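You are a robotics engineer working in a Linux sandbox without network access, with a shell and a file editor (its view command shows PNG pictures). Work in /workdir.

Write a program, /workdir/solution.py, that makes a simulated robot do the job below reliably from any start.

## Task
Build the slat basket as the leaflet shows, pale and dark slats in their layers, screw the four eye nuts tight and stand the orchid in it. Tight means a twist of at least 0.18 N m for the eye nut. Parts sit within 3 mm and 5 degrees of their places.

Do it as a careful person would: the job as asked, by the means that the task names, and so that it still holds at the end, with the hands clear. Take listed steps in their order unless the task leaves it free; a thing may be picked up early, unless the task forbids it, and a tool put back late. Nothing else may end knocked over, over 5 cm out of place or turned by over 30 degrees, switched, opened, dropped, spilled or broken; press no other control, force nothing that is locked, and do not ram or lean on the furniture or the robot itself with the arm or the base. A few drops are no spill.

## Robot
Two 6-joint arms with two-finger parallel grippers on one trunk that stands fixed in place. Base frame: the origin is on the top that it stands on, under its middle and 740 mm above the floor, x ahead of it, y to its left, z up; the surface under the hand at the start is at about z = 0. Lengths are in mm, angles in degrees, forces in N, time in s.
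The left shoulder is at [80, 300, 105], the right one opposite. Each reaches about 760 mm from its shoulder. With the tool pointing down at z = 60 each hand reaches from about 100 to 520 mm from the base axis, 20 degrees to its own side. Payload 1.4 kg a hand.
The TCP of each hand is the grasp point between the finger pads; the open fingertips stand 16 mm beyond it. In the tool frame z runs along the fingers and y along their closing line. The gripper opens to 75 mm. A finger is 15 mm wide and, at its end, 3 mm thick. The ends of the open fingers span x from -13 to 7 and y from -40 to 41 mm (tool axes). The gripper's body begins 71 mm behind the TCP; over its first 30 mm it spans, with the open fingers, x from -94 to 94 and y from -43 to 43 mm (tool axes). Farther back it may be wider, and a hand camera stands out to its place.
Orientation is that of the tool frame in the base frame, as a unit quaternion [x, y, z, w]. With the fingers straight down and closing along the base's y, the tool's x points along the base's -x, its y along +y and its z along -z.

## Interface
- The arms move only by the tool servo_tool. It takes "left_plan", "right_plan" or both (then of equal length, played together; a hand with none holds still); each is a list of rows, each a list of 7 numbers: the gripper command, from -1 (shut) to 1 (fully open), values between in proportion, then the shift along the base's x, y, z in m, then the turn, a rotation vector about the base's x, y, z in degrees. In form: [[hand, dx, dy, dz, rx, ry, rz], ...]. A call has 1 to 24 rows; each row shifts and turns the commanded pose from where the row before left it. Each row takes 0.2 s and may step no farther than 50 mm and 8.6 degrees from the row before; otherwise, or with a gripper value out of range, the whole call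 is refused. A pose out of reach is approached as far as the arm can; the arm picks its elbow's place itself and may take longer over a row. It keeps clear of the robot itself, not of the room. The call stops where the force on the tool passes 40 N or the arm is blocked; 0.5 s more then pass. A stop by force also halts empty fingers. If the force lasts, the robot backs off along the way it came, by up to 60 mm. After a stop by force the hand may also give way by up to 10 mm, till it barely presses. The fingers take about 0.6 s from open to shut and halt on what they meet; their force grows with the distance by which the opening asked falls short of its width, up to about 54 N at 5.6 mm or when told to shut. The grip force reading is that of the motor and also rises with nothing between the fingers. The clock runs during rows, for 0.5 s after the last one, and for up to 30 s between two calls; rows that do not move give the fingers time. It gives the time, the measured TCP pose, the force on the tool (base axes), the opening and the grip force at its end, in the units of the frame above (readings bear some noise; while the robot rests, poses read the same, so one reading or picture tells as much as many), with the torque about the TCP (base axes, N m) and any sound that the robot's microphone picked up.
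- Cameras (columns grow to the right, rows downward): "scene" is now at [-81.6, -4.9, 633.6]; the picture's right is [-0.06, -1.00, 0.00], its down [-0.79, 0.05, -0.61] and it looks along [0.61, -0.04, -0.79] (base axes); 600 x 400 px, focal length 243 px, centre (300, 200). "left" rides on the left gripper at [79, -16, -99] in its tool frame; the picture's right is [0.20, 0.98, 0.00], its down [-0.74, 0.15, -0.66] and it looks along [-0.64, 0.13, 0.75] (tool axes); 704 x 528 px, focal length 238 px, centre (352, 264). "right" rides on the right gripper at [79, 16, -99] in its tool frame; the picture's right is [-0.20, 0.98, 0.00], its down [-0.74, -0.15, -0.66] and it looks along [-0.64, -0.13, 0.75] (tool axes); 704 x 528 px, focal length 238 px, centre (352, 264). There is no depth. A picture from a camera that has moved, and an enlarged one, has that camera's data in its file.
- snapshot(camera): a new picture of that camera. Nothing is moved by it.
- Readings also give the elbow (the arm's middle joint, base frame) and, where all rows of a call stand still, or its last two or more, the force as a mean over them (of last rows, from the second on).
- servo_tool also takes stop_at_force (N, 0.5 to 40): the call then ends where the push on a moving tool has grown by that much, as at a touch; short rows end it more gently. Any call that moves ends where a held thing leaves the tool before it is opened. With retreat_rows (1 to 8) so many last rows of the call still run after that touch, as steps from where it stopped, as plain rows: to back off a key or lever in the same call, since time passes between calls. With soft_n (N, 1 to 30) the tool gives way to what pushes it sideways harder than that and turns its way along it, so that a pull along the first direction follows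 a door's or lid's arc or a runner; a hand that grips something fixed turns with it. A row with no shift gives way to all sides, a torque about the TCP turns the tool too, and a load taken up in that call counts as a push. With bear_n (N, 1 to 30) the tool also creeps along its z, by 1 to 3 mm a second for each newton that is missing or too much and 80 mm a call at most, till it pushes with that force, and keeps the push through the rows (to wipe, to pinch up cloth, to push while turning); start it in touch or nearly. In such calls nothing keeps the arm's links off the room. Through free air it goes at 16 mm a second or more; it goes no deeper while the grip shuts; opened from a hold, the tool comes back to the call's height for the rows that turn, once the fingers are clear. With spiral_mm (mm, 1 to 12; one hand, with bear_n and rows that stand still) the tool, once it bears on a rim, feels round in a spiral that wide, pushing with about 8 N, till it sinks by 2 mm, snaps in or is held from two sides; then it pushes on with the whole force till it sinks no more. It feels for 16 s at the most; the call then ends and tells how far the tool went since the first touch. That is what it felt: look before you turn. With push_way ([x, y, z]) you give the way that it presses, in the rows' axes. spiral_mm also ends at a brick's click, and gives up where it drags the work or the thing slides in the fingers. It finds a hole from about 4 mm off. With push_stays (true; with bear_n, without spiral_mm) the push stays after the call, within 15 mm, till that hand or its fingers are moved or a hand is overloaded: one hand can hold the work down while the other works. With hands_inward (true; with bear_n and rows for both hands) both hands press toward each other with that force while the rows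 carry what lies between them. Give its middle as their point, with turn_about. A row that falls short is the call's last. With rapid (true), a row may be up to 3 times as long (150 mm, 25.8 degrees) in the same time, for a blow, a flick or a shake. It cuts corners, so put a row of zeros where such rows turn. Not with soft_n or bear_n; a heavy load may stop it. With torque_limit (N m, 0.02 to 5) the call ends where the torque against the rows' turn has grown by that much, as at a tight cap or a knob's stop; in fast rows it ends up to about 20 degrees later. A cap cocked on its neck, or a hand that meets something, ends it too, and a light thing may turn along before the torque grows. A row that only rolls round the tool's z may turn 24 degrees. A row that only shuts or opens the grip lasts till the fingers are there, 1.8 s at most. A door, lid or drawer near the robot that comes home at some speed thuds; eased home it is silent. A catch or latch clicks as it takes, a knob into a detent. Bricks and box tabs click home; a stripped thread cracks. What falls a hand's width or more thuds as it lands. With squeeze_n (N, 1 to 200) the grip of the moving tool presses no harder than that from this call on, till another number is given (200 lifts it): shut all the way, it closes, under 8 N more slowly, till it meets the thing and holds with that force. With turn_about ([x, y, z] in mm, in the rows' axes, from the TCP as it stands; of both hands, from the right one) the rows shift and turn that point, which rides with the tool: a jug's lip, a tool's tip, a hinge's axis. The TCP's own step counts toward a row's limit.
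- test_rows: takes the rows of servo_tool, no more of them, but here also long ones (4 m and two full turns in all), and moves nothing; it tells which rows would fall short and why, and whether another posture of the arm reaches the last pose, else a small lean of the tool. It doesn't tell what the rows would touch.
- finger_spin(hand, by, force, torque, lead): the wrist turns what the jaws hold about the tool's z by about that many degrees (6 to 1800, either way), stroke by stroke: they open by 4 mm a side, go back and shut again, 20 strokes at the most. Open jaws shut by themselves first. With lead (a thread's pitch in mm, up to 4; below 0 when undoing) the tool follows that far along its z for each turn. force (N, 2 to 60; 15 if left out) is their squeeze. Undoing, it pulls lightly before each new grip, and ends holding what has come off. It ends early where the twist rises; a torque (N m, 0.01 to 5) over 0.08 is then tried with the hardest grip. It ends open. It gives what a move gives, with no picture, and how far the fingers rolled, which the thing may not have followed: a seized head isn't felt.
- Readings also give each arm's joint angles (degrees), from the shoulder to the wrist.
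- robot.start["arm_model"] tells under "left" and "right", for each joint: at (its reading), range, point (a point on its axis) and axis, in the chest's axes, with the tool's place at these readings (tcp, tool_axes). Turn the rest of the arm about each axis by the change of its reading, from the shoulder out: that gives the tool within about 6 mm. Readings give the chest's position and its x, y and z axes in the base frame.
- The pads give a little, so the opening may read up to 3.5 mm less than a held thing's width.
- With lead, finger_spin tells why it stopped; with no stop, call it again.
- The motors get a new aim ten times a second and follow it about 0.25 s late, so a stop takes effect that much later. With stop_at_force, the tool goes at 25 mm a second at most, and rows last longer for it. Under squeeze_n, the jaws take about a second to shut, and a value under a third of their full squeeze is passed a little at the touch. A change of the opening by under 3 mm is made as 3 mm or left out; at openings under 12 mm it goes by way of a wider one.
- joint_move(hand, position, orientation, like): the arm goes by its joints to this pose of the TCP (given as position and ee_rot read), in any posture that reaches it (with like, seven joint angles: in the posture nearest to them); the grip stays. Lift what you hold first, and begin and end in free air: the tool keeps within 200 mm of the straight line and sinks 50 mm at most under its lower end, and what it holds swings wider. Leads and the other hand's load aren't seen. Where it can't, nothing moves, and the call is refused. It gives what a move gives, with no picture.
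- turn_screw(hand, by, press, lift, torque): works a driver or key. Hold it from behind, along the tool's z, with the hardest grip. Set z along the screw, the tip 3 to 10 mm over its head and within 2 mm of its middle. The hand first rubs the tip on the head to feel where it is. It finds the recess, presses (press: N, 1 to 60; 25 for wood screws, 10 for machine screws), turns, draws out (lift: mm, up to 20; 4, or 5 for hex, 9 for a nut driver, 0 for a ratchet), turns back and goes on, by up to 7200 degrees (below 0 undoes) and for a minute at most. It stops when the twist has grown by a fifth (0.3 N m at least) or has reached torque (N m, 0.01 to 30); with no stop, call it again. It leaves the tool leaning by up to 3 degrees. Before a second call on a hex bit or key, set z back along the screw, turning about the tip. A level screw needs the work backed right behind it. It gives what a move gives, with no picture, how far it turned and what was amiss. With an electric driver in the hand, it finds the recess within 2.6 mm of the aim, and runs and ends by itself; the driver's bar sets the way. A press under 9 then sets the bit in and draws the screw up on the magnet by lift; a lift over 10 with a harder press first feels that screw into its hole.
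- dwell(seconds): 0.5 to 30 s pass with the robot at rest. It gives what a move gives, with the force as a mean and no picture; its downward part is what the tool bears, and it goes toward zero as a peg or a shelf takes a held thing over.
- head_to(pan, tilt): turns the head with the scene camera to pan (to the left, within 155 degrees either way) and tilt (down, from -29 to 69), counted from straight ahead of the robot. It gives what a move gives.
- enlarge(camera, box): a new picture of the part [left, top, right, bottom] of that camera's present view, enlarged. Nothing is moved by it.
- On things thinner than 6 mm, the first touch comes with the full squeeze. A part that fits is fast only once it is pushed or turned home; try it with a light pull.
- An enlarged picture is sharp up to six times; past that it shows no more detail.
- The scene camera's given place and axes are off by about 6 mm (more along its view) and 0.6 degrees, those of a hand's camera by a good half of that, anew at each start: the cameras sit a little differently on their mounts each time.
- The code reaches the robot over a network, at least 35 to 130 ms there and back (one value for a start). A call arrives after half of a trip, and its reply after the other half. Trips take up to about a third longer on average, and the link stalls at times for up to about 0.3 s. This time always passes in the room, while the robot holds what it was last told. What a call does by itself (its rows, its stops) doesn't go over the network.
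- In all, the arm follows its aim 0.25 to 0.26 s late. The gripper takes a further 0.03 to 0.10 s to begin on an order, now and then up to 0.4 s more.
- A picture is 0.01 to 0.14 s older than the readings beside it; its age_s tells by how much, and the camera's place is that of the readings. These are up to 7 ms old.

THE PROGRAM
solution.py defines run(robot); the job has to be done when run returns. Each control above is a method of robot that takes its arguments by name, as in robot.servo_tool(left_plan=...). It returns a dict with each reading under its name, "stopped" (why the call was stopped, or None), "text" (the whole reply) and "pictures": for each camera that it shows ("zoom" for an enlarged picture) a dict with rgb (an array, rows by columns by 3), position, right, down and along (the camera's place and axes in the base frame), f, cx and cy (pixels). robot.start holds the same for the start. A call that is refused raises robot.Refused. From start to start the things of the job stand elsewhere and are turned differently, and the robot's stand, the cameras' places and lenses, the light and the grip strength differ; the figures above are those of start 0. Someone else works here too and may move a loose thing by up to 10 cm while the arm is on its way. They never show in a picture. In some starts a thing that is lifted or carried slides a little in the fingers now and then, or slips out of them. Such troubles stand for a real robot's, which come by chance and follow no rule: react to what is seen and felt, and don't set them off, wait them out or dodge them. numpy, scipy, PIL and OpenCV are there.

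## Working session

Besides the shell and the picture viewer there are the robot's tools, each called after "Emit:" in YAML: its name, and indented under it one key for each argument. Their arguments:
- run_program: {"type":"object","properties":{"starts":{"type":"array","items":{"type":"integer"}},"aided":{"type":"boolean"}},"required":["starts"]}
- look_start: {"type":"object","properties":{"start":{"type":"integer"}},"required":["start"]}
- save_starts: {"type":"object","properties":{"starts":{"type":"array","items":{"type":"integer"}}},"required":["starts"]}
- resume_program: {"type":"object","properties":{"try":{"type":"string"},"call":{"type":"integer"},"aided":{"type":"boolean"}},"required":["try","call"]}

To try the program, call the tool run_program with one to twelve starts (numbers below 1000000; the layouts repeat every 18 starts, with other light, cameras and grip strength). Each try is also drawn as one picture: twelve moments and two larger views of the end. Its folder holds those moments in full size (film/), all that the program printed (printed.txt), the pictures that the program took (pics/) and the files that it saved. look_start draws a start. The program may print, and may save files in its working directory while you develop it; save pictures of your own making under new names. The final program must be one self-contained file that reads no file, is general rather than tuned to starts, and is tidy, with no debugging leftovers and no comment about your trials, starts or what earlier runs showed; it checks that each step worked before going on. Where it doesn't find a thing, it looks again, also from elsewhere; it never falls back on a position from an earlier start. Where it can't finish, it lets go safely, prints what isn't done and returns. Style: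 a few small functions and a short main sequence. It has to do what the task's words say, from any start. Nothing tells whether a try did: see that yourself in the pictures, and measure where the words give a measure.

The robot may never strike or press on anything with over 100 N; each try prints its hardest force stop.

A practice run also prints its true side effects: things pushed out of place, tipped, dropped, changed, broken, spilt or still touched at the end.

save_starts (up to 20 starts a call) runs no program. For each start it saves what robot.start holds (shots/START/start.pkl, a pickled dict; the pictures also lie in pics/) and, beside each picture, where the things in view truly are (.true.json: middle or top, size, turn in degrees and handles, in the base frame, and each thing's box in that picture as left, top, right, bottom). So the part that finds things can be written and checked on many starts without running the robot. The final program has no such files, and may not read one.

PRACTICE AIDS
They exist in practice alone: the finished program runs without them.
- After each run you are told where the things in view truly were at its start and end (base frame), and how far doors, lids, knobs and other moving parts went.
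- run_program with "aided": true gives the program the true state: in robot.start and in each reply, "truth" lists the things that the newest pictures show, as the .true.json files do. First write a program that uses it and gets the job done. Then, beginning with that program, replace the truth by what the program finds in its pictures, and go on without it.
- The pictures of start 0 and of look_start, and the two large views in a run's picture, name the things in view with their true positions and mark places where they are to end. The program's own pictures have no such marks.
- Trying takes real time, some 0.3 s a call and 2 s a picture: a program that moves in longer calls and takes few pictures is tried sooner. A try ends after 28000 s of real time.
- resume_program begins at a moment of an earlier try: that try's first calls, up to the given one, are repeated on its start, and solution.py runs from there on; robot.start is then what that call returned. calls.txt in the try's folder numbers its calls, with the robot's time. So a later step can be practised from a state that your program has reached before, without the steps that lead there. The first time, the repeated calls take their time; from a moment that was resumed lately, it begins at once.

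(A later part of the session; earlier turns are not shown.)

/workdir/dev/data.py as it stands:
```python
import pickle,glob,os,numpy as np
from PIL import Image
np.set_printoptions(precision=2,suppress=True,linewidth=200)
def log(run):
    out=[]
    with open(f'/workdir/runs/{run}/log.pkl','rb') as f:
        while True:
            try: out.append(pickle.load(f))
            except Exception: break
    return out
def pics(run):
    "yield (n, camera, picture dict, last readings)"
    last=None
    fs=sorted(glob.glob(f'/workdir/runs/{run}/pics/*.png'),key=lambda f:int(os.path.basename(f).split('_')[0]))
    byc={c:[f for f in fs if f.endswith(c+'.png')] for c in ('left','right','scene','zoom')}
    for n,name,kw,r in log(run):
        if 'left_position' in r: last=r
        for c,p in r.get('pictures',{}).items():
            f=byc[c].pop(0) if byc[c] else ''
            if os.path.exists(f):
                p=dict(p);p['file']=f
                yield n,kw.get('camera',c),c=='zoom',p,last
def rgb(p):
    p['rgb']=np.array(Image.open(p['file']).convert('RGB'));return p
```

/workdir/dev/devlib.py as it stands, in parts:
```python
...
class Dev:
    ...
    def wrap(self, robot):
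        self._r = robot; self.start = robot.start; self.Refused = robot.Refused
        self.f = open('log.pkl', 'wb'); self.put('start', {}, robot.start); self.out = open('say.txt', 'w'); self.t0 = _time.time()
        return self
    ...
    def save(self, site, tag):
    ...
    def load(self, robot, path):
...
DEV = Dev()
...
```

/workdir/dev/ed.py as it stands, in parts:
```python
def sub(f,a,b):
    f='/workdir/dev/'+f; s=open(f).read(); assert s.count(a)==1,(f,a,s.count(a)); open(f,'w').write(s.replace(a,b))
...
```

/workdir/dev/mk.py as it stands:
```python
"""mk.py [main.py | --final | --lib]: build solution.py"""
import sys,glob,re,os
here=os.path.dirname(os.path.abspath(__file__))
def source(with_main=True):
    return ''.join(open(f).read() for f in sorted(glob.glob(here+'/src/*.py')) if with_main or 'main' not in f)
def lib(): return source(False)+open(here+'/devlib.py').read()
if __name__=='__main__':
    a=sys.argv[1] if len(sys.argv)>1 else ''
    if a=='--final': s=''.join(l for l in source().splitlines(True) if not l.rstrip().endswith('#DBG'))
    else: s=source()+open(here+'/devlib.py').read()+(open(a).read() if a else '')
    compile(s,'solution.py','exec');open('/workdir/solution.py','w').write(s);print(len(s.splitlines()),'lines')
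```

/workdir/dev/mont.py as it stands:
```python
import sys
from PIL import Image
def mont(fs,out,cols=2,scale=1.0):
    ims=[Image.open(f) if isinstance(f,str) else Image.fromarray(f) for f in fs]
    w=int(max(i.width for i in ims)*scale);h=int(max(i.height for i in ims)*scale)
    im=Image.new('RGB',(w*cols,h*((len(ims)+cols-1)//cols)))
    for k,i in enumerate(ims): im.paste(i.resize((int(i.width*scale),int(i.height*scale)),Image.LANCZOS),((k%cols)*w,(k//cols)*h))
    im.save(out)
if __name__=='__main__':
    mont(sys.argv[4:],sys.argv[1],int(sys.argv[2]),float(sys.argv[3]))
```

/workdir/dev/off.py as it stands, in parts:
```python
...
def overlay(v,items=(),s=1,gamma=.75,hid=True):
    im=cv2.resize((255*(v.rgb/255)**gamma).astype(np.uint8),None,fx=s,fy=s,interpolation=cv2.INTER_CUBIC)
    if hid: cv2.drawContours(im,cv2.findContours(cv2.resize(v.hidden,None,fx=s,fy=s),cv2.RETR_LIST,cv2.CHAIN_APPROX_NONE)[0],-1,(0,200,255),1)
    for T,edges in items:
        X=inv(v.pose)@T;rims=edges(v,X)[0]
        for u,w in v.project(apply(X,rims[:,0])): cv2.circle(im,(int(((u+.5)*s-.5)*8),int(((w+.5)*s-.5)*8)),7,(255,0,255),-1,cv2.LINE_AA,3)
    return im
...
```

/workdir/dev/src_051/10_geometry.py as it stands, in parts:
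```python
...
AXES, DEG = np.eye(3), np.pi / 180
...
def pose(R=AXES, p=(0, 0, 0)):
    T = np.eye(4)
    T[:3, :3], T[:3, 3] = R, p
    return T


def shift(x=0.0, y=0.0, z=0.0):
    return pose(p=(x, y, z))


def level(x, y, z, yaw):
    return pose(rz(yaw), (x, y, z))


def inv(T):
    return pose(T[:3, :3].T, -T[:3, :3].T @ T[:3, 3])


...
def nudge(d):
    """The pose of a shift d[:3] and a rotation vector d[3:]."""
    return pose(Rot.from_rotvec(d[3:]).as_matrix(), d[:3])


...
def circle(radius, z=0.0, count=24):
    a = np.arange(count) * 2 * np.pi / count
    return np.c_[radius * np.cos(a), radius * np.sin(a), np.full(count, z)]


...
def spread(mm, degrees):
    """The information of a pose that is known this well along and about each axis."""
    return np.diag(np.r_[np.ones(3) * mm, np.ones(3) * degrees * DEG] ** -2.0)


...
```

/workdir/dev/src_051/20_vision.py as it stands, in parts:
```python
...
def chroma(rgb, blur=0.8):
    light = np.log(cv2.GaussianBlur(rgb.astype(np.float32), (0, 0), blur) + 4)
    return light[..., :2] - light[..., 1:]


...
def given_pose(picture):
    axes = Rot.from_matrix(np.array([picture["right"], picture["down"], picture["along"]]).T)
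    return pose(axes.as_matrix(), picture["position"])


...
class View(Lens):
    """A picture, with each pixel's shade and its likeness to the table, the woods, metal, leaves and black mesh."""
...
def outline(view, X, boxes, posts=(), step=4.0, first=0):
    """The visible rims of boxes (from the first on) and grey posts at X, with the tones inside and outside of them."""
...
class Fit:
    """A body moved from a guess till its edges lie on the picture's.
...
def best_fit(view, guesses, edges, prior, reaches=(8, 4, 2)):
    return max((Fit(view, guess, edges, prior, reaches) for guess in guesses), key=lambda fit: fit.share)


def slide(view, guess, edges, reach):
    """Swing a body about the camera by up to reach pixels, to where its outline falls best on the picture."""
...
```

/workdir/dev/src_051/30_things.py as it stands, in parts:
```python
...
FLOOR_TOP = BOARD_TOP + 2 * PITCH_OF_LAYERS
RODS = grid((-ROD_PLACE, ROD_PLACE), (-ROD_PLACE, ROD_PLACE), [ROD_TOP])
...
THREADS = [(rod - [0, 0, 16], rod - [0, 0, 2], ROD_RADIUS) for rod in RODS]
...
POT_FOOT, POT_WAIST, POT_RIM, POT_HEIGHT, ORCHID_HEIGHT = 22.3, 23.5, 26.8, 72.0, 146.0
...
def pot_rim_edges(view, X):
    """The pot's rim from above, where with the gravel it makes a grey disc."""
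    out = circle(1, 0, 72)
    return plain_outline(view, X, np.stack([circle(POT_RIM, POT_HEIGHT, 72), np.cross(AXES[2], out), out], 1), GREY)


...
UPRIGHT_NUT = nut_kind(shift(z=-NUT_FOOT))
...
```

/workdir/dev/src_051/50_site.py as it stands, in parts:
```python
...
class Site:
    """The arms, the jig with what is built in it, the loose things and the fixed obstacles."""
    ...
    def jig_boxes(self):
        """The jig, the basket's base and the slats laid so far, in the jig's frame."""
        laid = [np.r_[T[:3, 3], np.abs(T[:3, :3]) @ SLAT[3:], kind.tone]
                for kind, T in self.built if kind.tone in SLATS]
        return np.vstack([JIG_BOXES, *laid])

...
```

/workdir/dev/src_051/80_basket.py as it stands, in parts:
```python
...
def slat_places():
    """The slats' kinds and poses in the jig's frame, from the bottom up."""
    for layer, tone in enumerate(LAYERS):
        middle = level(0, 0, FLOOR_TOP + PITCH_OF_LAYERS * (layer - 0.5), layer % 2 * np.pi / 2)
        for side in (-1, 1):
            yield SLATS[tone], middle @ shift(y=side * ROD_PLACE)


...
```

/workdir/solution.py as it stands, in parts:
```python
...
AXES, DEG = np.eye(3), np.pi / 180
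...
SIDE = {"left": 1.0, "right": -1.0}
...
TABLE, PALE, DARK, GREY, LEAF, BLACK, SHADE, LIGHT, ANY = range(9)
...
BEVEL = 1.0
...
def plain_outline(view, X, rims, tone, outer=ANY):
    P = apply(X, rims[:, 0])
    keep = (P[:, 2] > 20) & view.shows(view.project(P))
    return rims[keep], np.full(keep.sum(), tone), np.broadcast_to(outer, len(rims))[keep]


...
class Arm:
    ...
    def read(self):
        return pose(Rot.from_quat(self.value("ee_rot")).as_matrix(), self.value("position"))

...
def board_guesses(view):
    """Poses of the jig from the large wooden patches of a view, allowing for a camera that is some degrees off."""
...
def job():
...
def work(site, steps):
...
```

```bash
cat > /tmp/pot.py <<'E'
import sys; sys.path.insert(0,'/workdir/dev')
from off import *
J={3013:(379.7,196.6,0),3050:(378,-105.3,-1),3036:(378,-105.4,-1),3037:(378,-205.9,-1),3038:(378,-105.3,-1),3039:(328.2,-156,-1),3040:(378,-105,-1),3041:(378,-105.3,-1),3042:(378.4,-105.2,-1),3043:(378.5,-105.4,-1),3044:(377.7,-155.4,-1)}
O={3013:(380,193,-87),3050:(380,-108,-89),3036:(378,-102,90),3037:(379,-202,88),3038:(379,-107,-90),3039:(328,-152,89),3040:(380,-108,-91),3041:(378,-102,88),3042:(379,-103,86),3043:(379,-103,89),3044:(378,-155,91)}
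class S: pass
s=S(); s.built=list(slat_places())
boxes=Site.jig_boxes(s); edges=lambda v,X: outline(v,X,boxes,THREADS)
rng=np.random.default_rng(0)
for st in map(int,sys.argv[1:]):
    d=f'/workdir/runs/051_start{st}'
    f=sorted(glob.glob(d+'/pics/*.png'),key=lambda f:int(os.path.basename(f).split('_')[0]))[-1]
    p=json.load(open(f[:-3]+'json')); p['rgb']=np.array(Image.open(f).convert('RGB'))
    hue=chroma(p['rgb'],1.5).reshape(-1,2); g=hue[(hue[:,0]<-0.05)&(hue[:,1]<0.25)]
    v=View(p,given_pose(p),np.median(g,0))
    T=level(*J[st][:2],0,J[st][2]*DEG); best=None
    for k in range(14):
        G=T@nudge(rng.normal(0,1,6)*[5,5,5,.03,.03,.03]*(k>0))
        fit=Fit(v,slide(v,G,edges,50),edges,spread(15,4),(16,12,8,5,3,2))
        if best is None or fit.share>best.share: best=fit
    jig=Fit(v,best.pose,edges,spread(15,4),(5,3,2,2))
    place=level(0,0,FLOOR_TOP,np.pi/2)
    pot=best_fit(v,[jig.pose@shift(*a)@place for a in np.r_[np.zeros((1,3)),circle(5,0,6)]],pot_rim_edges,spread([6,6,.05],.05),(6,4,3,2))
    o=O[st]; tr=np.array(o[:2])-3*np.array([np.cos(o[2]*DEG),np.sin(o[2]*DEG)])-J[st][:2]
    m=(inv(jig.pose)@pot.pose)[:2,3]
    print(st,'shares %.2f %.2f'%(jig.share,pot.share),'picture',m.round(1),'%.1f'%np.linalg.norm(m),'truth',tr.round(1),'diff',(m-tr).round(1),'eye',(inv(jig.pose)@v.pose)[:3,3].round(),flush=True)
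    if st==3044: Image.fromarray(overlay(v,[(jig.pose,edges),(pot.pose,pot_rim_edges)],s=2)).save('/tmp/o.png')
E
cd /workdir/dev; (python3 /tmp/pot.py 3044 3013 3050 3036 3037 3038 > /tmp/pa.txt 2>&1 & python3 /tmp/pot.py 3039 3040 3041 3042 3043 > /tmp/pb.txt 2>&1; wait); cat /tmp/pa.txt /tmp/pb.txt
```

```text
3044 shares 0.52 0.71 picture [ 0.1 -1.7] 1.7 truth [ 0.4 -2.6] diff [-0.3  0.9] eye [-180.    7.  323.]
3013 shares 0.47 0.57 picture [-0.3  0.1] 0.3 truth [ 0.1 -0.6] diff [-0.5  0.7] eye [-132.  -50.  321.]
3050 shares 0.63 0.60 picture [ 1.3 -0.4] 1.3 truth [1.9 0.3] diff [-0.7 -0.7] eye [-142.   18.  343.]
3036 shares 0.46 0.72 picture [0.2 0.6] 0.6 truth [0.  0.4] diff [0.2 0.2] eye [-178.  -97.  315.]
3037 shares 0.39 0.56 picture [0.2 1. ] 1.0 truth [0.9 0.9] diff [-0.7  0.1] eye [-58. 108. 330.]
3038 shares 0.58 0.62 picture [0.3 1.4] 1.4 truth [1.  1.3] diff [-0.7  0.1] eye [-160.   14.  317.]
3039 shares 0.54 0.58 picture [-1.   1.5] 1.8 truth [-0.3  1. ] diff [-0.8  0.5] eye [-172.  -35.  336.]
3040 shares 0.55 0.74 picture [1.6 0.2] 1.6 truth [ 2.1 -0. ] diff [-0.4  0.2] eye [-161.  -95.  306.]
3041 shares 0.51 0.56 picture [-1.2  0.7] 1.4 truth [-0.1  0.3] diff [-1.1  0.4] eye [-100.  -83.  331.]
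3042 shares 0.57 0.64 picture [-0.1  0.2] 0.3 truth [ 0.4 -0.8] diff [-0.5  1. ] eye [-180.   42.  338.]
3043 shares 0.50 0.67 picture [-0.5  0.6] 0.7 truth [ 0.4 -0.6] diff [-0.9  1.2] eye [-162.   81.  311.]
```

```bash
cd /workdir; cat dev/src/60_survey.py; sed -n 1,60p dev/src/40_arm.py; cat dev/devlib.py; sed -n 1,20p dev/src/30_things.py; wc -l runs/049_start3013/calls.txt
```

```text
# ---------------------------------------------------------------- looking round

JIG_HULL = np.r_[corners(JIG_BOXES[0]), RODS]


def raise_hands(site):
    """Leave the start pose upward and back, before anything is known of the bench."""
    for arm in site.arms:
        azimuth = azimuth_of(arm, arm.chain(arm.joints())[0][4])
        arm.straight(shift(z=20) @ arm.where())
        for goal in (posture(arm, azimuth, 10, 22), posture(arm, azimuth, -15, 20), PARKED):
            arm.follow(np.linspace(arm.joints(), goal, 8)[1:], 25)


def board_guesses(view):
    """Poses of the jig from the large wooden patches of a view, allowing for a camera that is some degrees off."""
    uv = view.spots(MAP)
    shown = view.shows(uv) & (np.linalg.norm(MAP - view.pose[:3, 3], axis=-1) < 2.8 * view.pose[2, 3])
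    wood = cv2.blur((shown * (view.tone(PALE, uv) + view.tone(DARK, uv))).astype(np.float32), (5, 5)) > 0.6
    for contour in cv2.findContours(wide_parts(wood, 19), cv2.RETR_EXTERNAL, cv2.CHAIN_APPROX_SIMPLE)[0]:
        middle, size, angle = cv2.minAreaRect(MAP[contour[:, 0, 1], contour[:, 0, 0], :2].astype(np.float32))
        if 140 < min(size) and max(size) < 360:
            for quarter, turn, far in grid((0, 90), (-6, 0, 6), (0.9, 1, 1.1)):
                X = inv(view.pose) @ level(*middle, 0, ((angle + quarter + 90) % 180 - 90 + turn) * DEG)
                yield view.pose @ pose(X[:3, :3], far * X[:3, 3])


def find_jig(site, arm):
    """Look round till the jig shows, and take the arm's first bearing from it."""
    for azimuth, lift, tilt in ((25, -5, 22), (50, 5, 26), (5, -5, 22), (35, 12, 32), (65, 5, 26), (25, -15, 14)):
        travel(site, arm, posture(arm, -SIDE[arm.hand] * azimuth, lift, tilt))
        view = arm.look()
        site.hide_robot(view, arm)
        guesses = [slide(view, guess, site.jig_edges, 14) for guess in board_guesses(view)]
        if not guesses:
            continue
        fit = best_fit(view, guesses, site.jig_edges, spread(20, 6), (8, 8, 5, 4, 2))
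        say("find_jig", arm.hand, azimuth, fit.share, fit.count, fit.pose[:3, 3])  #DBG
        if fit.share > 0.5:
            if site.jig is not None and np.cos(heading(fit.pose) - heading(site.jig)) < 0:
                fit.pose = fit.pose @ level(0, 0, 0, np.pi)
            view = arm.look(apply(fit.pose, JIG_HULL))
            fit = Fit(view, fit.pose, site.jig_edges, spread(10, 4), (6, 4, 3, 2))
            if fit.share > 0.55:
                return site.calibration.add(arm, fit, rounds=5)
    raise Mishap(f"the {arm.hand} hand's camera did not find the jig")


def vantages(site, arm):
    """Some postures that stay near the shoulder and well above the bench, and show the jig."""
    solids, options = site.obstacles(arm), []
    marks = apply(site.jig, grid(*2 * [(-100, -50, 0, 50, 100)], [10]))
    for _ in range(1500):
        swing, r, z, yaw, tilt, lean = site.dice.uniform([-8, 200, 190, -80, 5, -25], [75, 370, 300, 80, 45, 25])
        T = level(*arm.foot[:2], 0, -SIDE[arm.hand] * swing * DEG) @ pose(pointing(yaw, tilt, lean), (r, 0, z))
        q = arm.ik(T)
        if len(options) < 90 and arm.leeway(q) > 3 and q[1] > -18 * DEG:
            lens = arm.lens(T, OPEN)
            if lens.shows(lens.spots(marks), 25).mean() > 0.7 and site.clearance(arm, q, OPEN, solids) > 45:
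                options.append(q)
    return options


def calibration_postures(site, arm, count):
    """Vantages that differ widely."""
    options, chosen = vantages(site, arm), [arm.joints()]
    for _ in range(count if options else 0):
        chosen.append(max(options, key=lambda q: min(np.linalg.norm((q - c) * [2.5, 2, 2, 2, 1.5, 1]) for c in chosen)))
    return chosen[1:]


def calibrate(site, arm):
    """Learn the arm's errors from views of the jig, and its camera's place from the fingertips."""
    box, tip_pictures, good = arm.zoom_box(pose(), fingertips(arm), 36), [], 0
    for q in calibration_postures(site, arm, 11):
        travel(site, arm, q)
        tip_pictures.append(arm.shoot(box))
        view = arm.look(apply(site.jig, JIG_HULL), 35 if good < 5 else 12)
        guess = slide(view, site.jig, site.jig_edges, 40 if good < 5 else 16)
        fit = Fit(view, guess, site.jig_edges, spread(10, 4), (12, 10, 8, 5, 3, 2))
        say("  cal", arm.hand, round(fit.share, 2), fit.count, twist(inv(site.jig) @ fit.pose) / [1, 1, 1, DEG, DEG, DEG])  #DBG
        if fit.share > 0.55:
            site.calibration.add(arm, fit, rounds=3)
            good += 1
    if good < 4:
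        raise Mishap(f"the {arm.hand} hand's camera saw too little of the jig")
    learn_fingertips(arm, tip_pictures)
    for _ in range(3):
        site.calibration.improve()


def sweep(site, arm, stagger):
    """Views of the bench from near and from high postures, swinging only as far as it is known to be clear."""
    h, w = arm.picture["rgb"].shape[:2]
    far_part = np.array([[0.24 * w, 0.06 * h], [0.76 * w, 0.58 * h]])
    outward = SIDE[arm.hand] * np.array([0, 25, 50, 75, 100, -25, -50, -72]) + stagger
    park(site, site.other(arm))
    for k, azimuth in enumerate(outward):
        for lift, tilt, part in ((-15, 13, None), (8, 30, far_part))[k % 2 * (k < 5):]:
            q = posture(arm, azimuth, lift, tilt)
            if k == 0 or site.clearance(arm, q, OPEN, site.obstacles(arm)) > 20:
                travel(site, arm, q)
                view = arm.look(None if part is None else arm.lens(arm.where(), OPEN).ground(part, 0), 0)
                site.hide_robot(view, arm)
                yield view


def take_stock(site, views):
    """List the loose things that these views show, and chart the bench."""
    found, charts, kinds = [], [], KINDS if site.things else AS_SUPPLIED
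    for view in views:
        found += site.sightings(view, kinds, view.pose[:2, 3], 700)
        site.things = [thing for thing in site.things if not thing.is_gone(view)]
        charts.append((view.lens(), np.uint8(cv2.blur(view.like[..., TABLE], (4, 4)) > 0.8)))
        site.chart(*charts[-1])
        DEV.keep("survey", [view])  #DBG
    site.list_things(found + site.things)
    site.seen[:] = site.bare[:] = 0
    for lens, bare in charts:
        for thing in site.things:
            lens.hide(apply(thing.pose, corners(thing.kind.box)), 8)
        site.chart(lens, bare)
    site.chart_tall_things()


def survey(site, stagger=0):
    """Look over the whole bench with both hands."""
    take_stock(site, (view for arm in site.arms for view in sweep(site, arm, stagger)))
    for arm in site.arms:
        choose_parking(site, arm)


# ---------------------------------------------------------------- an arm

APEX = np.array([6.0, 1.5, TIP])  # the fingertip's corner that the hand's camera sees foremost
JOINTS, STAND, CAMERA = slice(0, 18), slice(18, 24), slice(24, 30)
USUAL_ERRORS = np.r_[np.zeros(6), 0, 0.08, 0.08, 0.55, 1.5, 0, 0, 0, 0, 0.15, 0, 0, np.zeros(12)]
ERROR_RANGES = np.r_[0.7, 1.2, 1.2, 4, 3, 4,  # the joints' offsets
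                     0.01, 0.06, 0.1, 0.3, 0.6, 0.01,  # their sag for each N m
                     0.01, 0.1, 0.01, 0.2, 0.1, 0.05,  # their play toward the load
                     20, 6, 4, DEG, DEG, 1e-4,  # the foot's shift and lean
                     2.5, 2.5, 5, 0.35 * DEG, 0.35 * DEG, 0.35 * DEG]  # the camera's place on the hand
JOINT_PLAY = np.array([0.15, 0.06, 0.06, 0.08, 0.1, 0.1]) * DEG
RUN_UP = np.array([1.2, 0, 0, 0, 1.5, 1.5]) * DEG
BLOCKED, MOST_LAG = 8.0, 16.0  # friction and load keep the tool no farther than this from its aim and its command
PARKED = np.array([0, -15, 94, 81, 90, 0]) * DEG


class Arm:
    """One arm. Its motors' readings are off by errors that are learnt from pictures.

    Methods take and give true poses. As the motors read poses, sent is their command, and aim is where
    it is expected to take them against friction."""

    def __init__(self, robot, hand):
        self.robot, self.hand, self.reply = robot, hand, robot.start
        self.picture = robot.start["pictures"][hand]
        self.tint, self.mount = table_hue(self.picture["rgb"]), inv(self.read()) @ given_pose(self.picture)
        self.expected, self.certainty = USUAL_ERRORS.copy(), np.diag(ERROR_RANGES ** -2.0)
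        self.aim = self.sent = self.read()
        self.opening, self.mask_margin, self.parked = OPEN, 7.0, PARKED
        self.held, self.held_width = None, 0.0  # the kind of the thing in the hand with its pose there, and its width
        self.set_errors(USUAL_ERRORS)

    def set_errors(self, errors):
        self.errors, self.foot = errors, FOOT[self.hand] + errors[STAND][:3]
        self.stand = shift(*FOOT[self.hand]) @ nudge(errors[STAND]) @ shift(*-FOOT[self.hand])
        self.camera = self.mount @ nudge(errors[CAMERA])

    def value(self, name):
        return np.array(self.reply[f"{self.hand}_{name}"], float)

    def read(self):
        return pose(Rot.from_quat(self.value("ee_rot")).as_matrix(), self.value("position"))

    def error_terms(self, q):
        load = weight_torques(self.hand, q + DEG * self.errors[:6])
        return DEG * np.c_[np.eye(6), np.diag(load), np.diag(np.tanh(load / 0.05))]

    def true_joints(self, q):
        return q + self.error_terms(q) @ self.errors[JOINTS]

    def motor_joints(self, true):
        q = true - DEG * self.errors[:6]
        for _ in range(2):
            q = q + true - self.true_joints(q)
        return q

    def chain(self, q):
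        places, axes, T = chain(self.hand, q)


import pickle, time as _time, os, traceback
np.set_printoptions(precision=2, suppress=True, linewidth=200)
class Dev:
    """development recorder"""
    wrong = (0, 0, 0); askew = 0; n = 0; pics = 0; t = 0.0; f = None
    def wrap(self, robot):
        self._r = robot; self.start = robot.start; self.Refused = robot.Refused
        self.f = open('log.pkl', 'wb'); self.put('start', {}, robot.start); self.out = open('say.txt', 'w'); self.t0 = _time.time()
        return self
    def put(self, name, kw, r):
        d = {k: v for k, v in r.items() if k != 'pictures'}
        d['pictures'] = {c: {k: v for k, v in p.items() if k != 'rgb'} for c, p in r.get('pictures', {}).items()}
        self.t = r.get('time', self.t)
        if self.f: pickle.dump((self.n, name, kw, d), self.f); self.f.flush()
    def view(self, arm, view):
        view.n = self.n
        self.put('note:view', dict(hand=arm.hand, pose=view.pose, tool=arm.where(), tint=arm.tint, width=float(arm.value('width')), margin=arm.mask_margin), {})
    def name(self, k): return {UPRIGHT_NUT: 'upright', EDGEWISE_NUT: 'edgewise', FALLEN_ORCHID: 'fallen'}.get(k, k.name)
    def note(self, name, **kw): self.put('note:' + name, kw, {})
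    def tips(self, arm, bright, found):
        im = np.repeat(np.clip(bright, 0, 255)[..., None], 3, 2).astype(np.uint8)
        for p in found: cv2.circle(im, tuple(np.round(p).astype(int).tolist()), 2, (0, 0, 255), -1)
        cv2.imwrite(f'tips_{arm.hand}.jpg', im)
    def keep(self, name, views): self.note(name, ns=[v.n for v in views], hidden=[np.packbits(v.hidden) for v in views])
    def save(self, site, tag):
        nm = self.name
        def thing(t): return (nm(t.kind), t.pose, t.score, t.failures)
        d = {k: v for k, v in site.__dict__.items() if k not in ('arms', 'calibration', 'things', 'built', 'dice', 'move', 'robot', 'shunned')}
        d['things'] = [thing(t) for t in site.things]; d['built'] = [(nm(k), T) for k, T in site.built]
        d['arms'] = [{k: (v if k != 'held' or v is None else (nm(v[0]), v[1])) for k, v in a.__dict__.items() if k != 'robot'} for a in site.arms]
        for a in d['arms']: a['reply'] = {k: v for k, v in a['reply'].items() if k != 'pictures'}; a['picture'] = dict(a['picture'], rgb=a['picture']['rgb'].shape)
        d['jig'] = site.jig; d['sights'] = [(a.hand, *r) for a, *r in site.calibration.sights]
        import gzip; pickle.dump(d, gzip.open(f'state_{tag}_{self.n}.pkl', 'wb', 1)); say('saved', tag, self.n)
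    def load(self, robot, path):
        import gzip; d = pickle.load(gzip.open(path, 'rb')); kinds = {self.name(k): k for k in KINDS}
        site = Site.__new__(Site); site.arms = []; site.robot = robot; site.move = None; site.shunned = []
        for a in d.pop('arms'):
            arm = Arm.__new__(Arm); arm.__dict__.update(dict(sent=a['aim'], parked=PARKED, held_width=0.0), **a); arm.robot = robot; arm.picture['rgb'] = np.zeros(arm.picture['rgb'], np.uint8); site.arms.append(arm)
            if arm.held: arm.held = (kinds[arm.held[0]], arm.held[1])
        by = {a.hand: a for a in site.arms}
        site.calibration = Calibration(site.arms); site.calibration.jig = d.pop('jig'); site.calibration.sights = [(by[h], *r) for h, *r in d.pop('sights')]
        site.things = []
        for k, T, s, f in d.pop('things'): site.things.append(Thing(kinds[k], T, s)); site.things[-1].failures = f
        site.built = [(kinds[k], T) for k, T in d.pop('built')]; site.dice = np.random.default_rng(1); site.__dict__.update(d)
        return site
    def __getattr__(self, name):
        if name.startswith('_') or name == 'out': raise AttributeError(name)
        fn = getattr(self._r, name)
        def call(**kw):
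            self.n += 1
            r = fn(**kw); self.put(name, kw, r); return r
        return call
DEV = Dev()
def say(*a):
    s = ' '.join(str(round(float(x), 2)) if isinstance(x, (float, np.floating)) else str(x) for x in a)
    if hasattr(DEV, 'out'): print(f'[{DEV.n} {DEV.t:.0f}s {_time.time() - DEV.t0:.0f}r]', s, file=DEV.out, flush=True)
    else: print(s)


# ---------------------------------------------------------------- the things of the job

SLAT, HOLE_RADIUS = np.array([0, 0, 0, 80.1, 8.85, 7.0]), 4.0
BOARD_TOP, ROD_PLACE, ROD_TOP, ROD_RADIUS, PITCH_OF_LAYERS = 7.8, 62.0, 128.8, 2.8, 14.0
FLOOR_TOP = BOARD_TOP + 2 * PITCH_OF_LAYERS
RODS = grid((-ROD_PLACE, ROD_PLACE), (-ROD_PLACE, ROD_PLACE), [ROD_TOP])
JIG_BOXES = np.array(
    [[0, 0, BOARD_TOP / 2, 108.1, 108.1, BOARD_TOP / 2, PALE]]
    + [[a * 79.7, b * 63.1, BOARD_TOP + 6, 7, 18.1, 6, PALE] for a in (-1, 1) for b in (-1, 1)]
    + [[a * 63.3, b * 88.2, BOARD_TOP + 6, 23.3, 7, 6, PALE] for a in (-1, 1) for b in (-1, 1)]
    + [[a * ROD_PLACE, 0, BOARD_TOP + 7, 8.8, 80.2, 7, DARK] for a in (-1, 1)]
    + [[0, b * 27, FLOOR_TOP - 7, 70.5, 6.6, 7, DARK] for b in (-1, 0, 1)])
BASE_BOXES_FROM = 9
HOLES = grid((-ROD_PLACE, ROD_PLACE), [0], [SLAT[5]])
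THREADS = [(rod - [0, 0, 16], rod - [0, 0, 2], ROD_RADIUS) for rod in RODS]
RING, TUBE, COLLAR, COLLAR_TOP, NUT_FOOT = 11.0, 3.0, 9.0, -15.0, -25.0  # heights from the ring's middle
POT_FOOT, POT_WAIST, POT_RIM, POT_HEIGHT, ORCHID_HEIGHT = 22.3, 23.5, 26.8, 72.0, 146.0
WELL_SEEN, POORLY_SEEN = 0.55, 0.3  # scores of sightings
1439 runs/049_start3013/calls.txt
```

```bash
cd /workdir/dev; cat > /tmp/e.py <<'E'
from ed import *
sub('30_things.py','''    out = circle(1, 0, 72)
    return plain_outline(view, X, np.stack([circle(POT_RIM, POT_HEIGHT, 72), np.cross(AXES[2], out), out], 1), GREY)
''','''    rim, out = circle(POT_RIM, POT_HEIGHT - BEVEL, 72), circle(1, 0, 72)
    return plain_outline(view, X, np.stack([rim, np.cross(AXES[2], out), out], 1), GREY)
''')
E
cat ed.py; PYTHONPATH=. python3 /tmp/e.py; grep -n "pot_rim_edges" src/*.py; (python3 /tmp/pot.py 3044 3013 3050 3036 3037 3038 > /tmp/pa.txt 2>&1 & python3 /tmp/pot.py 3039 3040 3041 3042 3043 > /tmp/pb.txt 2>&1; wait); cat /tmp/pa.txt /tmp/pb.txt | cut -c1-100
cat > /tmp/propped.py <<'E'

def run(robot):
    robot = DEV.wrap(robot)
    DEV.start = dict(robot.start, pictures={h: robot.snapshot(camera=h)["pictures"][h] for h in SIDE})
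    site = Site(robot)
    site.built = [*slat_places(), *((UPRIGHT_NUT, shift(*rod) @ level(0, 0, 17, 0)) for rod in RODS[:3])]
    steps = job()
    work(site, [steps[1], *steps[-3:]])
E
python3 mk.py /tmp/propped.py; python3 - <<'E'
s=open('/workdir/solution.py').read()
print(s.count('fit.share > 0.55'), s.count('fit.share > 0.5:'))
s=s.replace('fit.share > 0.55','fit.share > 0.42').replace('fit.share > 0.5:','fit.share > 0.36:')
s=s.replace('''for guess in board_guesses(view)]''','''for guess in [level(379.7, 196.6, 0, 0) @ nudge(site.dice.normal(0, 1, 6) * [14, 14, 8, .03, .03, .04]) for _ in range(25)]]''')
open('/workdir/solution.py','w').write(s)
E
tail -3 ../runs/049_start3013/calls.txt
```

```text
def sub(f,a,b):
    f='/workdir/dev/'+f; s=open(f).read(); assert s.count(a)==1,(f,a,s.count(a)); open(f,'w').write(s.replace(a,b))
def span(f,a,b,new):
    "replace from the start of a to the start of b (or the end)"
    f='/workdir/dev/'+f; s=open(f).read(); assert s.count(a)==1,(f,a,s.count(a)); i=s.index(a); j=s.index(b,i+1) if b else len(s); open(f,'w').write(s[:i]+new+s[j:])
src/30_things.py:37:def pot_rim_edges(view, X):
src/85_orchid.py:54:    pot = best_fit(view, guesses, pot_rim_edges, spread([6, 6, 0.05], 0.05), (6, 4, 3, 2))
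3044 shares 0.52 0.71 picture [ 0.1 -1.7] 1.7 truth [ 0.4 -2.6] diff [-0.3  0.9] eye [-180.    7.  3
3013 shares 0.47 0.57 picture [-0.3  0.1] 0.3 truth [ 0.1 -0.6] diff [-0.5  0.7] eye [-132.  -50.  3
3050 shares 0.63 0.60 picture [ 1.3 -0.4] 1.3 truth [1.9 0.3] diff [-0.7 -0.7] eye [-142.   18.  343
3036 shares 0.46 0.72 picture [0.2 0.6] 0.6 truth [0.  0.4] diff [0.2 0.2] eye [-178.  -97.  315.]
3037 shares 0.39 0.56 picture [0.2 1. ] 1.0 truth [0.9 0.9] diff [-0.7  0.1] eye [-58. 108. 330.]
3038 shares 0.58 0.62 picture [0.3 1.4] 1.4 truth [1.  1.3] diff [-0.7  0.1] eye [-160.   14.  317.]
3039 shares 0.54 0.58 picture [-1.   1.5] 1.8 truth [-0.3  1. ] diff [-0.8  0.5] eye [-172.  -35.  3
3040 shares 0.55 0.74 picture [1.6 0.2] 1.6 truth [ 2.1 -0. ] diff [-0.4  0.2] eye [-161.  -95.  306
3041 shares 0.51 0.56 picture [-1.2  0.7] 1.4 truth [-0.1  0.3] diff [-1.1  0.4] eye [-100.  -83.  3
3042 shares 0.57 0.64 picture [-0.1  0.2] 0.3 truth [ 0.4 -0.8] diff [-0.5  1. ] eye [-180.   42.  3
3043 shares 0.50 0.67 picture [-0.5  0.6] 0.7 truth [ 0.4 -0.6] diff [-0.9  1.2] eye [-162.   81.  3
2426 lines
2 2
1437 3021.0 s servo_tool
1438 3021.0 s enlarge
1439 3031.3 s servo_toolTraceback (most recent call last):
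  File "/tmp/e.py", line 2, in <module>
    sub('30_things.py','''    out = circle(1, 0, 72)
    ~~~^^^^^^^^^^^^^^^^^^^^^^^^^^^^^^^^^^^^^^^^^^^^^
        return plain_outline(view, X, np.stack([circle(POT_RIM, POT_HEIGHT, 72), np.cross(AXES[2], out), out], 1), GREY)
        ^^^^^^^^^^^^^^^^^^^^^^^^^^^^^^^^^^^^^^^^^^^^^^^^^^^^^^^^^^^^^^^^^^^^^^^^^^^^^^^^^^^^^^^^^^^^^^^^^^^^^^^^^^^^^^^^
    ''','''    rim, out = circle(POT_RIM, POT_HEIGHT - BEVEL, 72), circle(1, 0, 72)
    ^^^^^^^^^^^^^^^^^^^^^^^^^^^^^^^^^^^^^^^^^^^^^^^^^^^^^^^^^^^^^^^^^^^^^^^^^^^^^^^
        return plain_outline(view, X, np.stack([rim, np.cross(AXES[2], out), out], 1), GREY)
        ^^^^^^^^^^^^^^^^^^^^^^^^^^^^^^^^^^^^^^^^^^^^^^^^^^^^^^^^^^^^^^^^^^^^^^^^^^^^^^^^^^^^
    ''')
    ^^^^
  File "/workdir/dev/ed.py", line 2, in sub
    f='/workdir/dev/'+f; s=open(f).read(); assert s.count(a)==1,(f,a,s.count(a)); open(f,'w').write(s.replace(a,b))
                           ~~~~^^^
FileNotFoundError: [Errno 2] No such file or directory: '/workdir/dev/30_things.py'
```

```bash
cd /workdir/dev; sed -i "s#sub('30_things.py'#sub('src/30_things.py'#" /tmp/e.py; PYTHONPATH=. python3 /tmp/e.py; (python3 /tmp/pot.py 3044 3013 3050 3036 3037 3038 > /tmp/pa.txt 2>&1 & python3 /tmp/pot.py 3039 3040 3041 3042 3043 > /tmp/pb.txt 2>&1; wait); cat /tmp/pa.txt /tmp/pb.txt | cut -c1-82
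cat > /tmp/mkprop.sh <<'X'
cd /workdir/dev; python3 mk.py /tmp/propped.py; python3 - <<'E'
s=open('/workdir/solution.py').read()
s=s.replace('fit.share > 0.55','fit.share > 0.42').replace('fit.share > 0.5:','fit.share > 0.36:')
s=s.replace('''for guess in board_guesses(view)]''','''for guess in [level(379.7, 196.6, 0, 0) @ nudge(site.dice.normal(0, 1, 6) * [14, 14, 8, .03, .03, .04]) for _ in range(25)]]''')
open('/workdir/solution.py','w').write(s)
E
X
bash /tmp/mkprop.sh; grep -n "fit.share > " ../solution.py
```

```text
3044 shares 0.52 0.68 picture [ 0.8 -1.8] 2.0 truth [ 0.4 -2.6] diff [0.4 0.8] eye
3013 shares 0.47 0.53 picture [0.2 0.2] 0.3 truth [ 0.1 -0.6] diff [0.  0.8] eye [
3050 shares 0.63 0.61 picture [ 1.1 -0.5] 1.2 truth [1.9 0.3] diff [-0.9 -0.8] eye
3036 shares 0.46 0.53 picture [1.2 0.5] 1.3 truth [0.  0.4] diff [1.2 0.1] eye [-1
3037 shares 0.39 0.44 picture [0.3 0.5] 0.6 truth [0.9 0.9] diff [-0.6 -0.4] eye [
3038 shares 0.58 0.62 picture [1.  1.3] 1.6 truth [1.  1.3] diff [-0. -0.] eye [-1
3039 shares 0.54 0.56 picture [-0.4  1.6] 1.6 truth [-0.3  1. ] diff [-0.1  0.6] e
3040 shares 0.55 0.58 picture [2.2 0.8] 2.4 truth [ 2.1 -0. ] diff [0.2 0.8] eye [
3041 shares 0.51 0.50 picture [-1.  1.] 1.4 truth [-0.1  0.3] diff [-0.9  0.7] eye
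3042 shares 0.57 0.64 picture [ 0.5 -0.1] 0.5 truth [ 0.4 -0.8] diff [0.1 0.7] eye
3043 shares 0.50 0.61 picture [0.1 0.1] 0.2 truth [ 0.4 -0.6] diff [-0.3  0.7] eye
2426 lines
565:        return fit.pose, scores.max() * fit.share * (fit.share > 0.5)
653:        return fit.pose if fit.share > 0.65 else T
1429:        if fit.share > 0.36:
1434:            if fit.share > 0.42:
1472:        if fit.share > 0.42:
1859:    if fit.share > 0.36:
```

```bash
cd /workdir/dev; cp src_051/30_things.py src/30_things.py; diff -r src src_051 && echo reverted; sed -i "s/replace('fit.share > 0.5:','fit.share > 0.36:')/replace('fit.share > 0.5:','fit.share > 0.36:',1)/" /tmp/mkprop.sh; bash /tmp/mkprop.sh; grep -n "fit.share > " ../solution.py
```

```text
reverted
2426 lines
565:        return fit.pose, scores.max() * fit.share * (fit.share > 0.5)
653:        return fit.pose if fit.share > 0.65 else T
1429:        if fit.share > 0.36:
1434:            if fit.share > 0.42:
1472:        if fit.share > 0.42:
1859:    if fit.share > 0.5:
```

Emit:
resume_program:
  try: "049_start3013"
  call: 1439

```text
start 3013: the program ran to its end; ended at 3703 s after 348 calls; force stops 0; side effects: none; picture: runs/052_start3013/film.png
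truly, at the start (base frame, mm): pale slat middle [333.0, 337.0, 7.0], turned -161.0 degrees; pale slat middle [303.0, 410.0, 7.0], turned -5.0 degrees; pale slat middle [306.0, 465.0, 7.0], turned -2.0 degrees; pale slat middle [323.0, 505.0, 7.0], turned -1.0 degrees; dark slat middle [264.0, 43.0, 7.0], turned -170.0 degrees; dark slat middle [305.0, -22.0, 7.0], turned 3.0 degrees; dark slat middle [311.0, -67.0, 7.0], turned 1.0 degrees; dark slat middle [320.0, -128.0, 7.0], turned 177.0 degrees; pale slat middle [188.0, 582.0, 7.0], turned -13.0 degrees; pale slat middle [164.0, 695.0, 7.0], turned -16.0 degrees; pale slat middle [492.0, 601.0, 7.0], turned 137.0 degrees; pale slat middle [471.0, 380.0, 7.0], turned -71.0 degrees; dark slat middle [164.0, -139.0, 7.0], turned 74.0 degrees; dark slat middle [443.0, -38.0, 7.0], turned -94.0 degrees; basket orchid middle [353.0, -289.0, 72.0], turned 89.0 degrees; eye nut middle [387.0, -171.0, 7.0], turned 160.0 degrees
truly, at the end (base frame, mm): pale slat middle [376.0, 134.0, 30.0], turned 179.0 degrees; pale slat middle [440.0, 195.0, 100.0], turned -91.0 degrees; pale slat middle [378.0, 258.0, 30.0], turned -1.0 degrees; pale slat middle [440.0, 195.0, 44.0], turned -91.0 degrees; dark slat middle [377.0, 134.0, 58.0], turned 179.0 degrees; dark slat middle [378.0, 258.0, 58.0], turned -1.0 degrees; dark slat middle [439.0, 194.0, 72.0], turned -91.0 degrees; dark slat middle [376.0, 134.0, 114.0], turned 179.0 degrees; pale slat middle [315.0, 197.0, 44.0], turned -91.0 degrees; pale slat middle [379.0, 258.0, 86.0], turned 179.0 degrees; pale slat middle [316.0, 196.0, 100.0], turned 89.0 degrees; pale slat middle [376.0, 133.0, 86.0], turned -1.0 degrees; dark slat middle [316.0, 197.0, 72.0],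 turned 89.0 degrees; dark slat middle [379.0, 257.0, 114.0], turned -1.0 degrees; basket orchid middle [379.0, 192.0, 108.0], turned -90.0 degrees; eye nut middle [315.0, 134.0, 140.0], turned -46.0 degrees
Trouble: the right arm was stopped: stopped in row 8 (right hand): the arm was blocked (forearm on something outside); the commanded pose is now the measured one
```

```bash
cd /workdir; grep -v "^\[.*\]   \(stroke\| step\|cal\)" runs/052_start3013/say.txt | cut -c1-190 | head -70
```

```text
[5 3036s 8r] find_jig left 25 0.71 441 [382.85 184.3   11.21]
[40 3086s 44r] tips left [ 1.93 -0.22  5.69] [ 1.68 -1.11  4.58] 1.95
[43 3092s 51r] find_jig right 25 0.67 489 [349.24 177.25 -25.19]
[45 3099s 54r] stop right stopped in row 8 (right hand): the arm was blocked (forearm on something outside); the commanded pose is now the measured one
[45 3099s 54r] TROUBLE the right arm was stopped: stopped in row 8 (right hand): the arm was blocked (forearm on something outside); the commanded pose is now the measured one Traceback (mos
  File "solution.py", line 2317, in attempt
    return step(site, *args) if len(site.built) == done else None
           ~~~~^^^^^^^^^^^^^
  File "solution.py", line 2259, in get_bearings
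    calibrate(site, arm)
    ~~~~~~~~~^^^^^^^^^^^
  File "solution.py", line 1466, in calibrate
    travel(site, arm, q)
    ~~~~~~^^^^^^^^^^^^^^
  File "solution.py", line 1373, in travel
    return arm.follow(route[0], route_steps(route[1]))
           ~~~~~~~~~~^^^^^^^^^^^^^^^^^^^^^^^^^^^^^^^^^
  File "solution.py", line 980, in follow
    raise Mishap(f"the {self.hand} arm was stopped: {stop}")
<run_path>.Mishap: the right arm was stopped: stopped in row 8 (right hand): the arm was blocked (forearm on something outside); the commanded pose is now the measured one

[45 3099s 54r] saved trouble 45
[48 3104s 61r] find_jig left 25 0.68 428 [377.29 192.62   0.46]
[84 3157s 98r] tips left [ 1.32 -0.67  5.42] [ 0.94 -0.52  2.34] 103.52
[87 3163s 105r] find_jig right 25 0.68 455 [380.89 192.61   0.91]
[121 3205s 137r] tips right [-2.06 -0.32  3.89] [-1.53 -0.75  0.37] 2.34
[168 3276s 192r] DONE look over the bench
[168 3276s 192r] saved 17 168
[168 3276s 214r] move eye nut left 8.07 [324.24 313.39] [302.27 469.83   5.3 ] [ -2.03 -23.37] 14.11 18.0 False
[171 3306s 224r]   seen [('eye nut', [321.0, 316.0], 0.71)]
[171 3306s 224r]  confirm True 0.71 [-2.92  2.86  2.7 ] 8.0
[171 3306s 227r] move eye nut left 2.99 [321.32 316.25] [382.41 372.44   5.3 ] [-0.39 -1.26] 32.71 27.5 False
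[174 3321s 234r]   seen [('eye nut', [322.0, 316.0], 0.62)]
[174 3321s 234r]  confirm True 0.71 [ 0.52 -0.03 -0.  ] 8.0
[176 3325s 236r]   arrive 1.02 [ 0.07 -0.78  1.89]
[177 3327s 237r]   settle [0.17 1.77 1.01] [-2.4 -0.3  0.3]
[178 3328s 237r]   settle [-0.33  0.04 -0.96] [0.9 0.4 0.1]
[179 3330s 238r]  pick left [-0.33  0.04 -0.96] 28.7
[183 3343s 246r]   arrive 1.4 [ 0.13 -1.24  1.77]
[184 3345s 248r]   settle [ 0.18 -0.11  0.79] [ 0.  -0.3  0.3]
[184 3345s 248r]   settle [ 0.18 -0.11  0.79] [ 0.  -0.3  0.3]
[186 3349s 251r] move eye nut left 0.88 [382.41 372.44] [350.09 452.44  25.  ] [0.   3.18] 45.0 27.0 False
[189 3354s 253r]   seen [('eye nut', [379.0, 371.0], 0.7)]
[189 3354s 253r]  confirm True 0.7 [-3.24 -1.21  0.  ] 5.3
[191 3358s 255r]   arrive 1.16 [ 0.03 -0.95  1.89]
[192 3360s 256r]   settle [ 0.35 -0.24 -0.37] [0.6 0.8 0. ]
[192 3360s 256r]   settle [ 0.35 -0.24 -0.37] [0.6 0.8 0. ]
[193 3362s 256r]  pick left [ 0.35 -0.24 -0.37] 27.1
[197 3375s 265r]   arrive 0.9 [-0.88 -0.18 -0.09]
[198 3377s 267r]   settle [-0.84  1.48  0.82] [0.4 1.1 1.3]
[199 3378s 268r]   settle [-0.1  -0.11  0.83] [-0.7 -0.4  0.3]
[201 3382s 269r] move upright left 0.33 [350.09 452.44] [445.21 253.18 153.8 ] [-2.57 11.26] 24.0 5.4 True
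[205 3391s 274r]   seen [('upright', [350.0, 450.0], 0.7)]
[205 3391s 274r]  confirm True 0.7 [-0.04 -2.45  0.  ] 25.0
[207 3396s 275r]   arrive 1.11 [-0.15 -0.88  1.89]
[208 3398s 275r]   settle [ 0.2  -0.61  1.79] [ 0.1 -0.6  0.1]
[209 3399s 276r]   settle [ 0.    0.14 -0.61] [-0.6  0.2  0.4]
[210 3400s 277r]  pick left [ 0.    0.14 -0.61] 5.6
[212 3403s 280r]  held 0.96 72 [ 0.62  0.01 -0.58  0.28 -0.19 -0.02]
[214 3407s 285r]  held 0.88 72 [-0.6  -0.1   0.48 -0.04 -0.35 -0.05]
[215 3407s 286r]  sight 0.87 179 [-1.82 -1.45  0.99  0.27  0.14 -0.4 ] 0.85 178 [-0.07  0.04  0.04  0.03  0.02 -0.09]
[216 3410s 288r]   arrive 0.94 [-0.59 -0.67 -0.78]
[217 3412s 289r]   arrive 0.35 [-0.27 -0.16 -0.42]
[219 3417s 298r]   touch [-3.39  4.33  0.  ] [[ 1.02 -0.89 -2.11]] [-0.1 -0.3  3.7]
[221 3419s 301r]  sight 0.78 187 [-0.79 -0.45 -0.37  0.19  0.05  0.05] 0.75 190 [-0.02  0.02 -0.01  0.03  0.01  0.01]
[222 3422s 303r]   arrive 1.03 [-0.56 -0.86 -0.3 ]
[223 3424s 305r]   arrive 0.74 [-0.39 -0.59 -0.69]
[224 3426s 306r]   arrive 0.45 [-0.17 -0.02 -1.19]
[226 3431s 316r]   touch [0. 0. 0.] [[ 0.88  0.44 -4.28]] [-2.5  0.8  1.6]
[227 3431s 316r]  held 0.9 72 [-0.05  0.09  0.54  0.73  0.9  -0.  ]
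```

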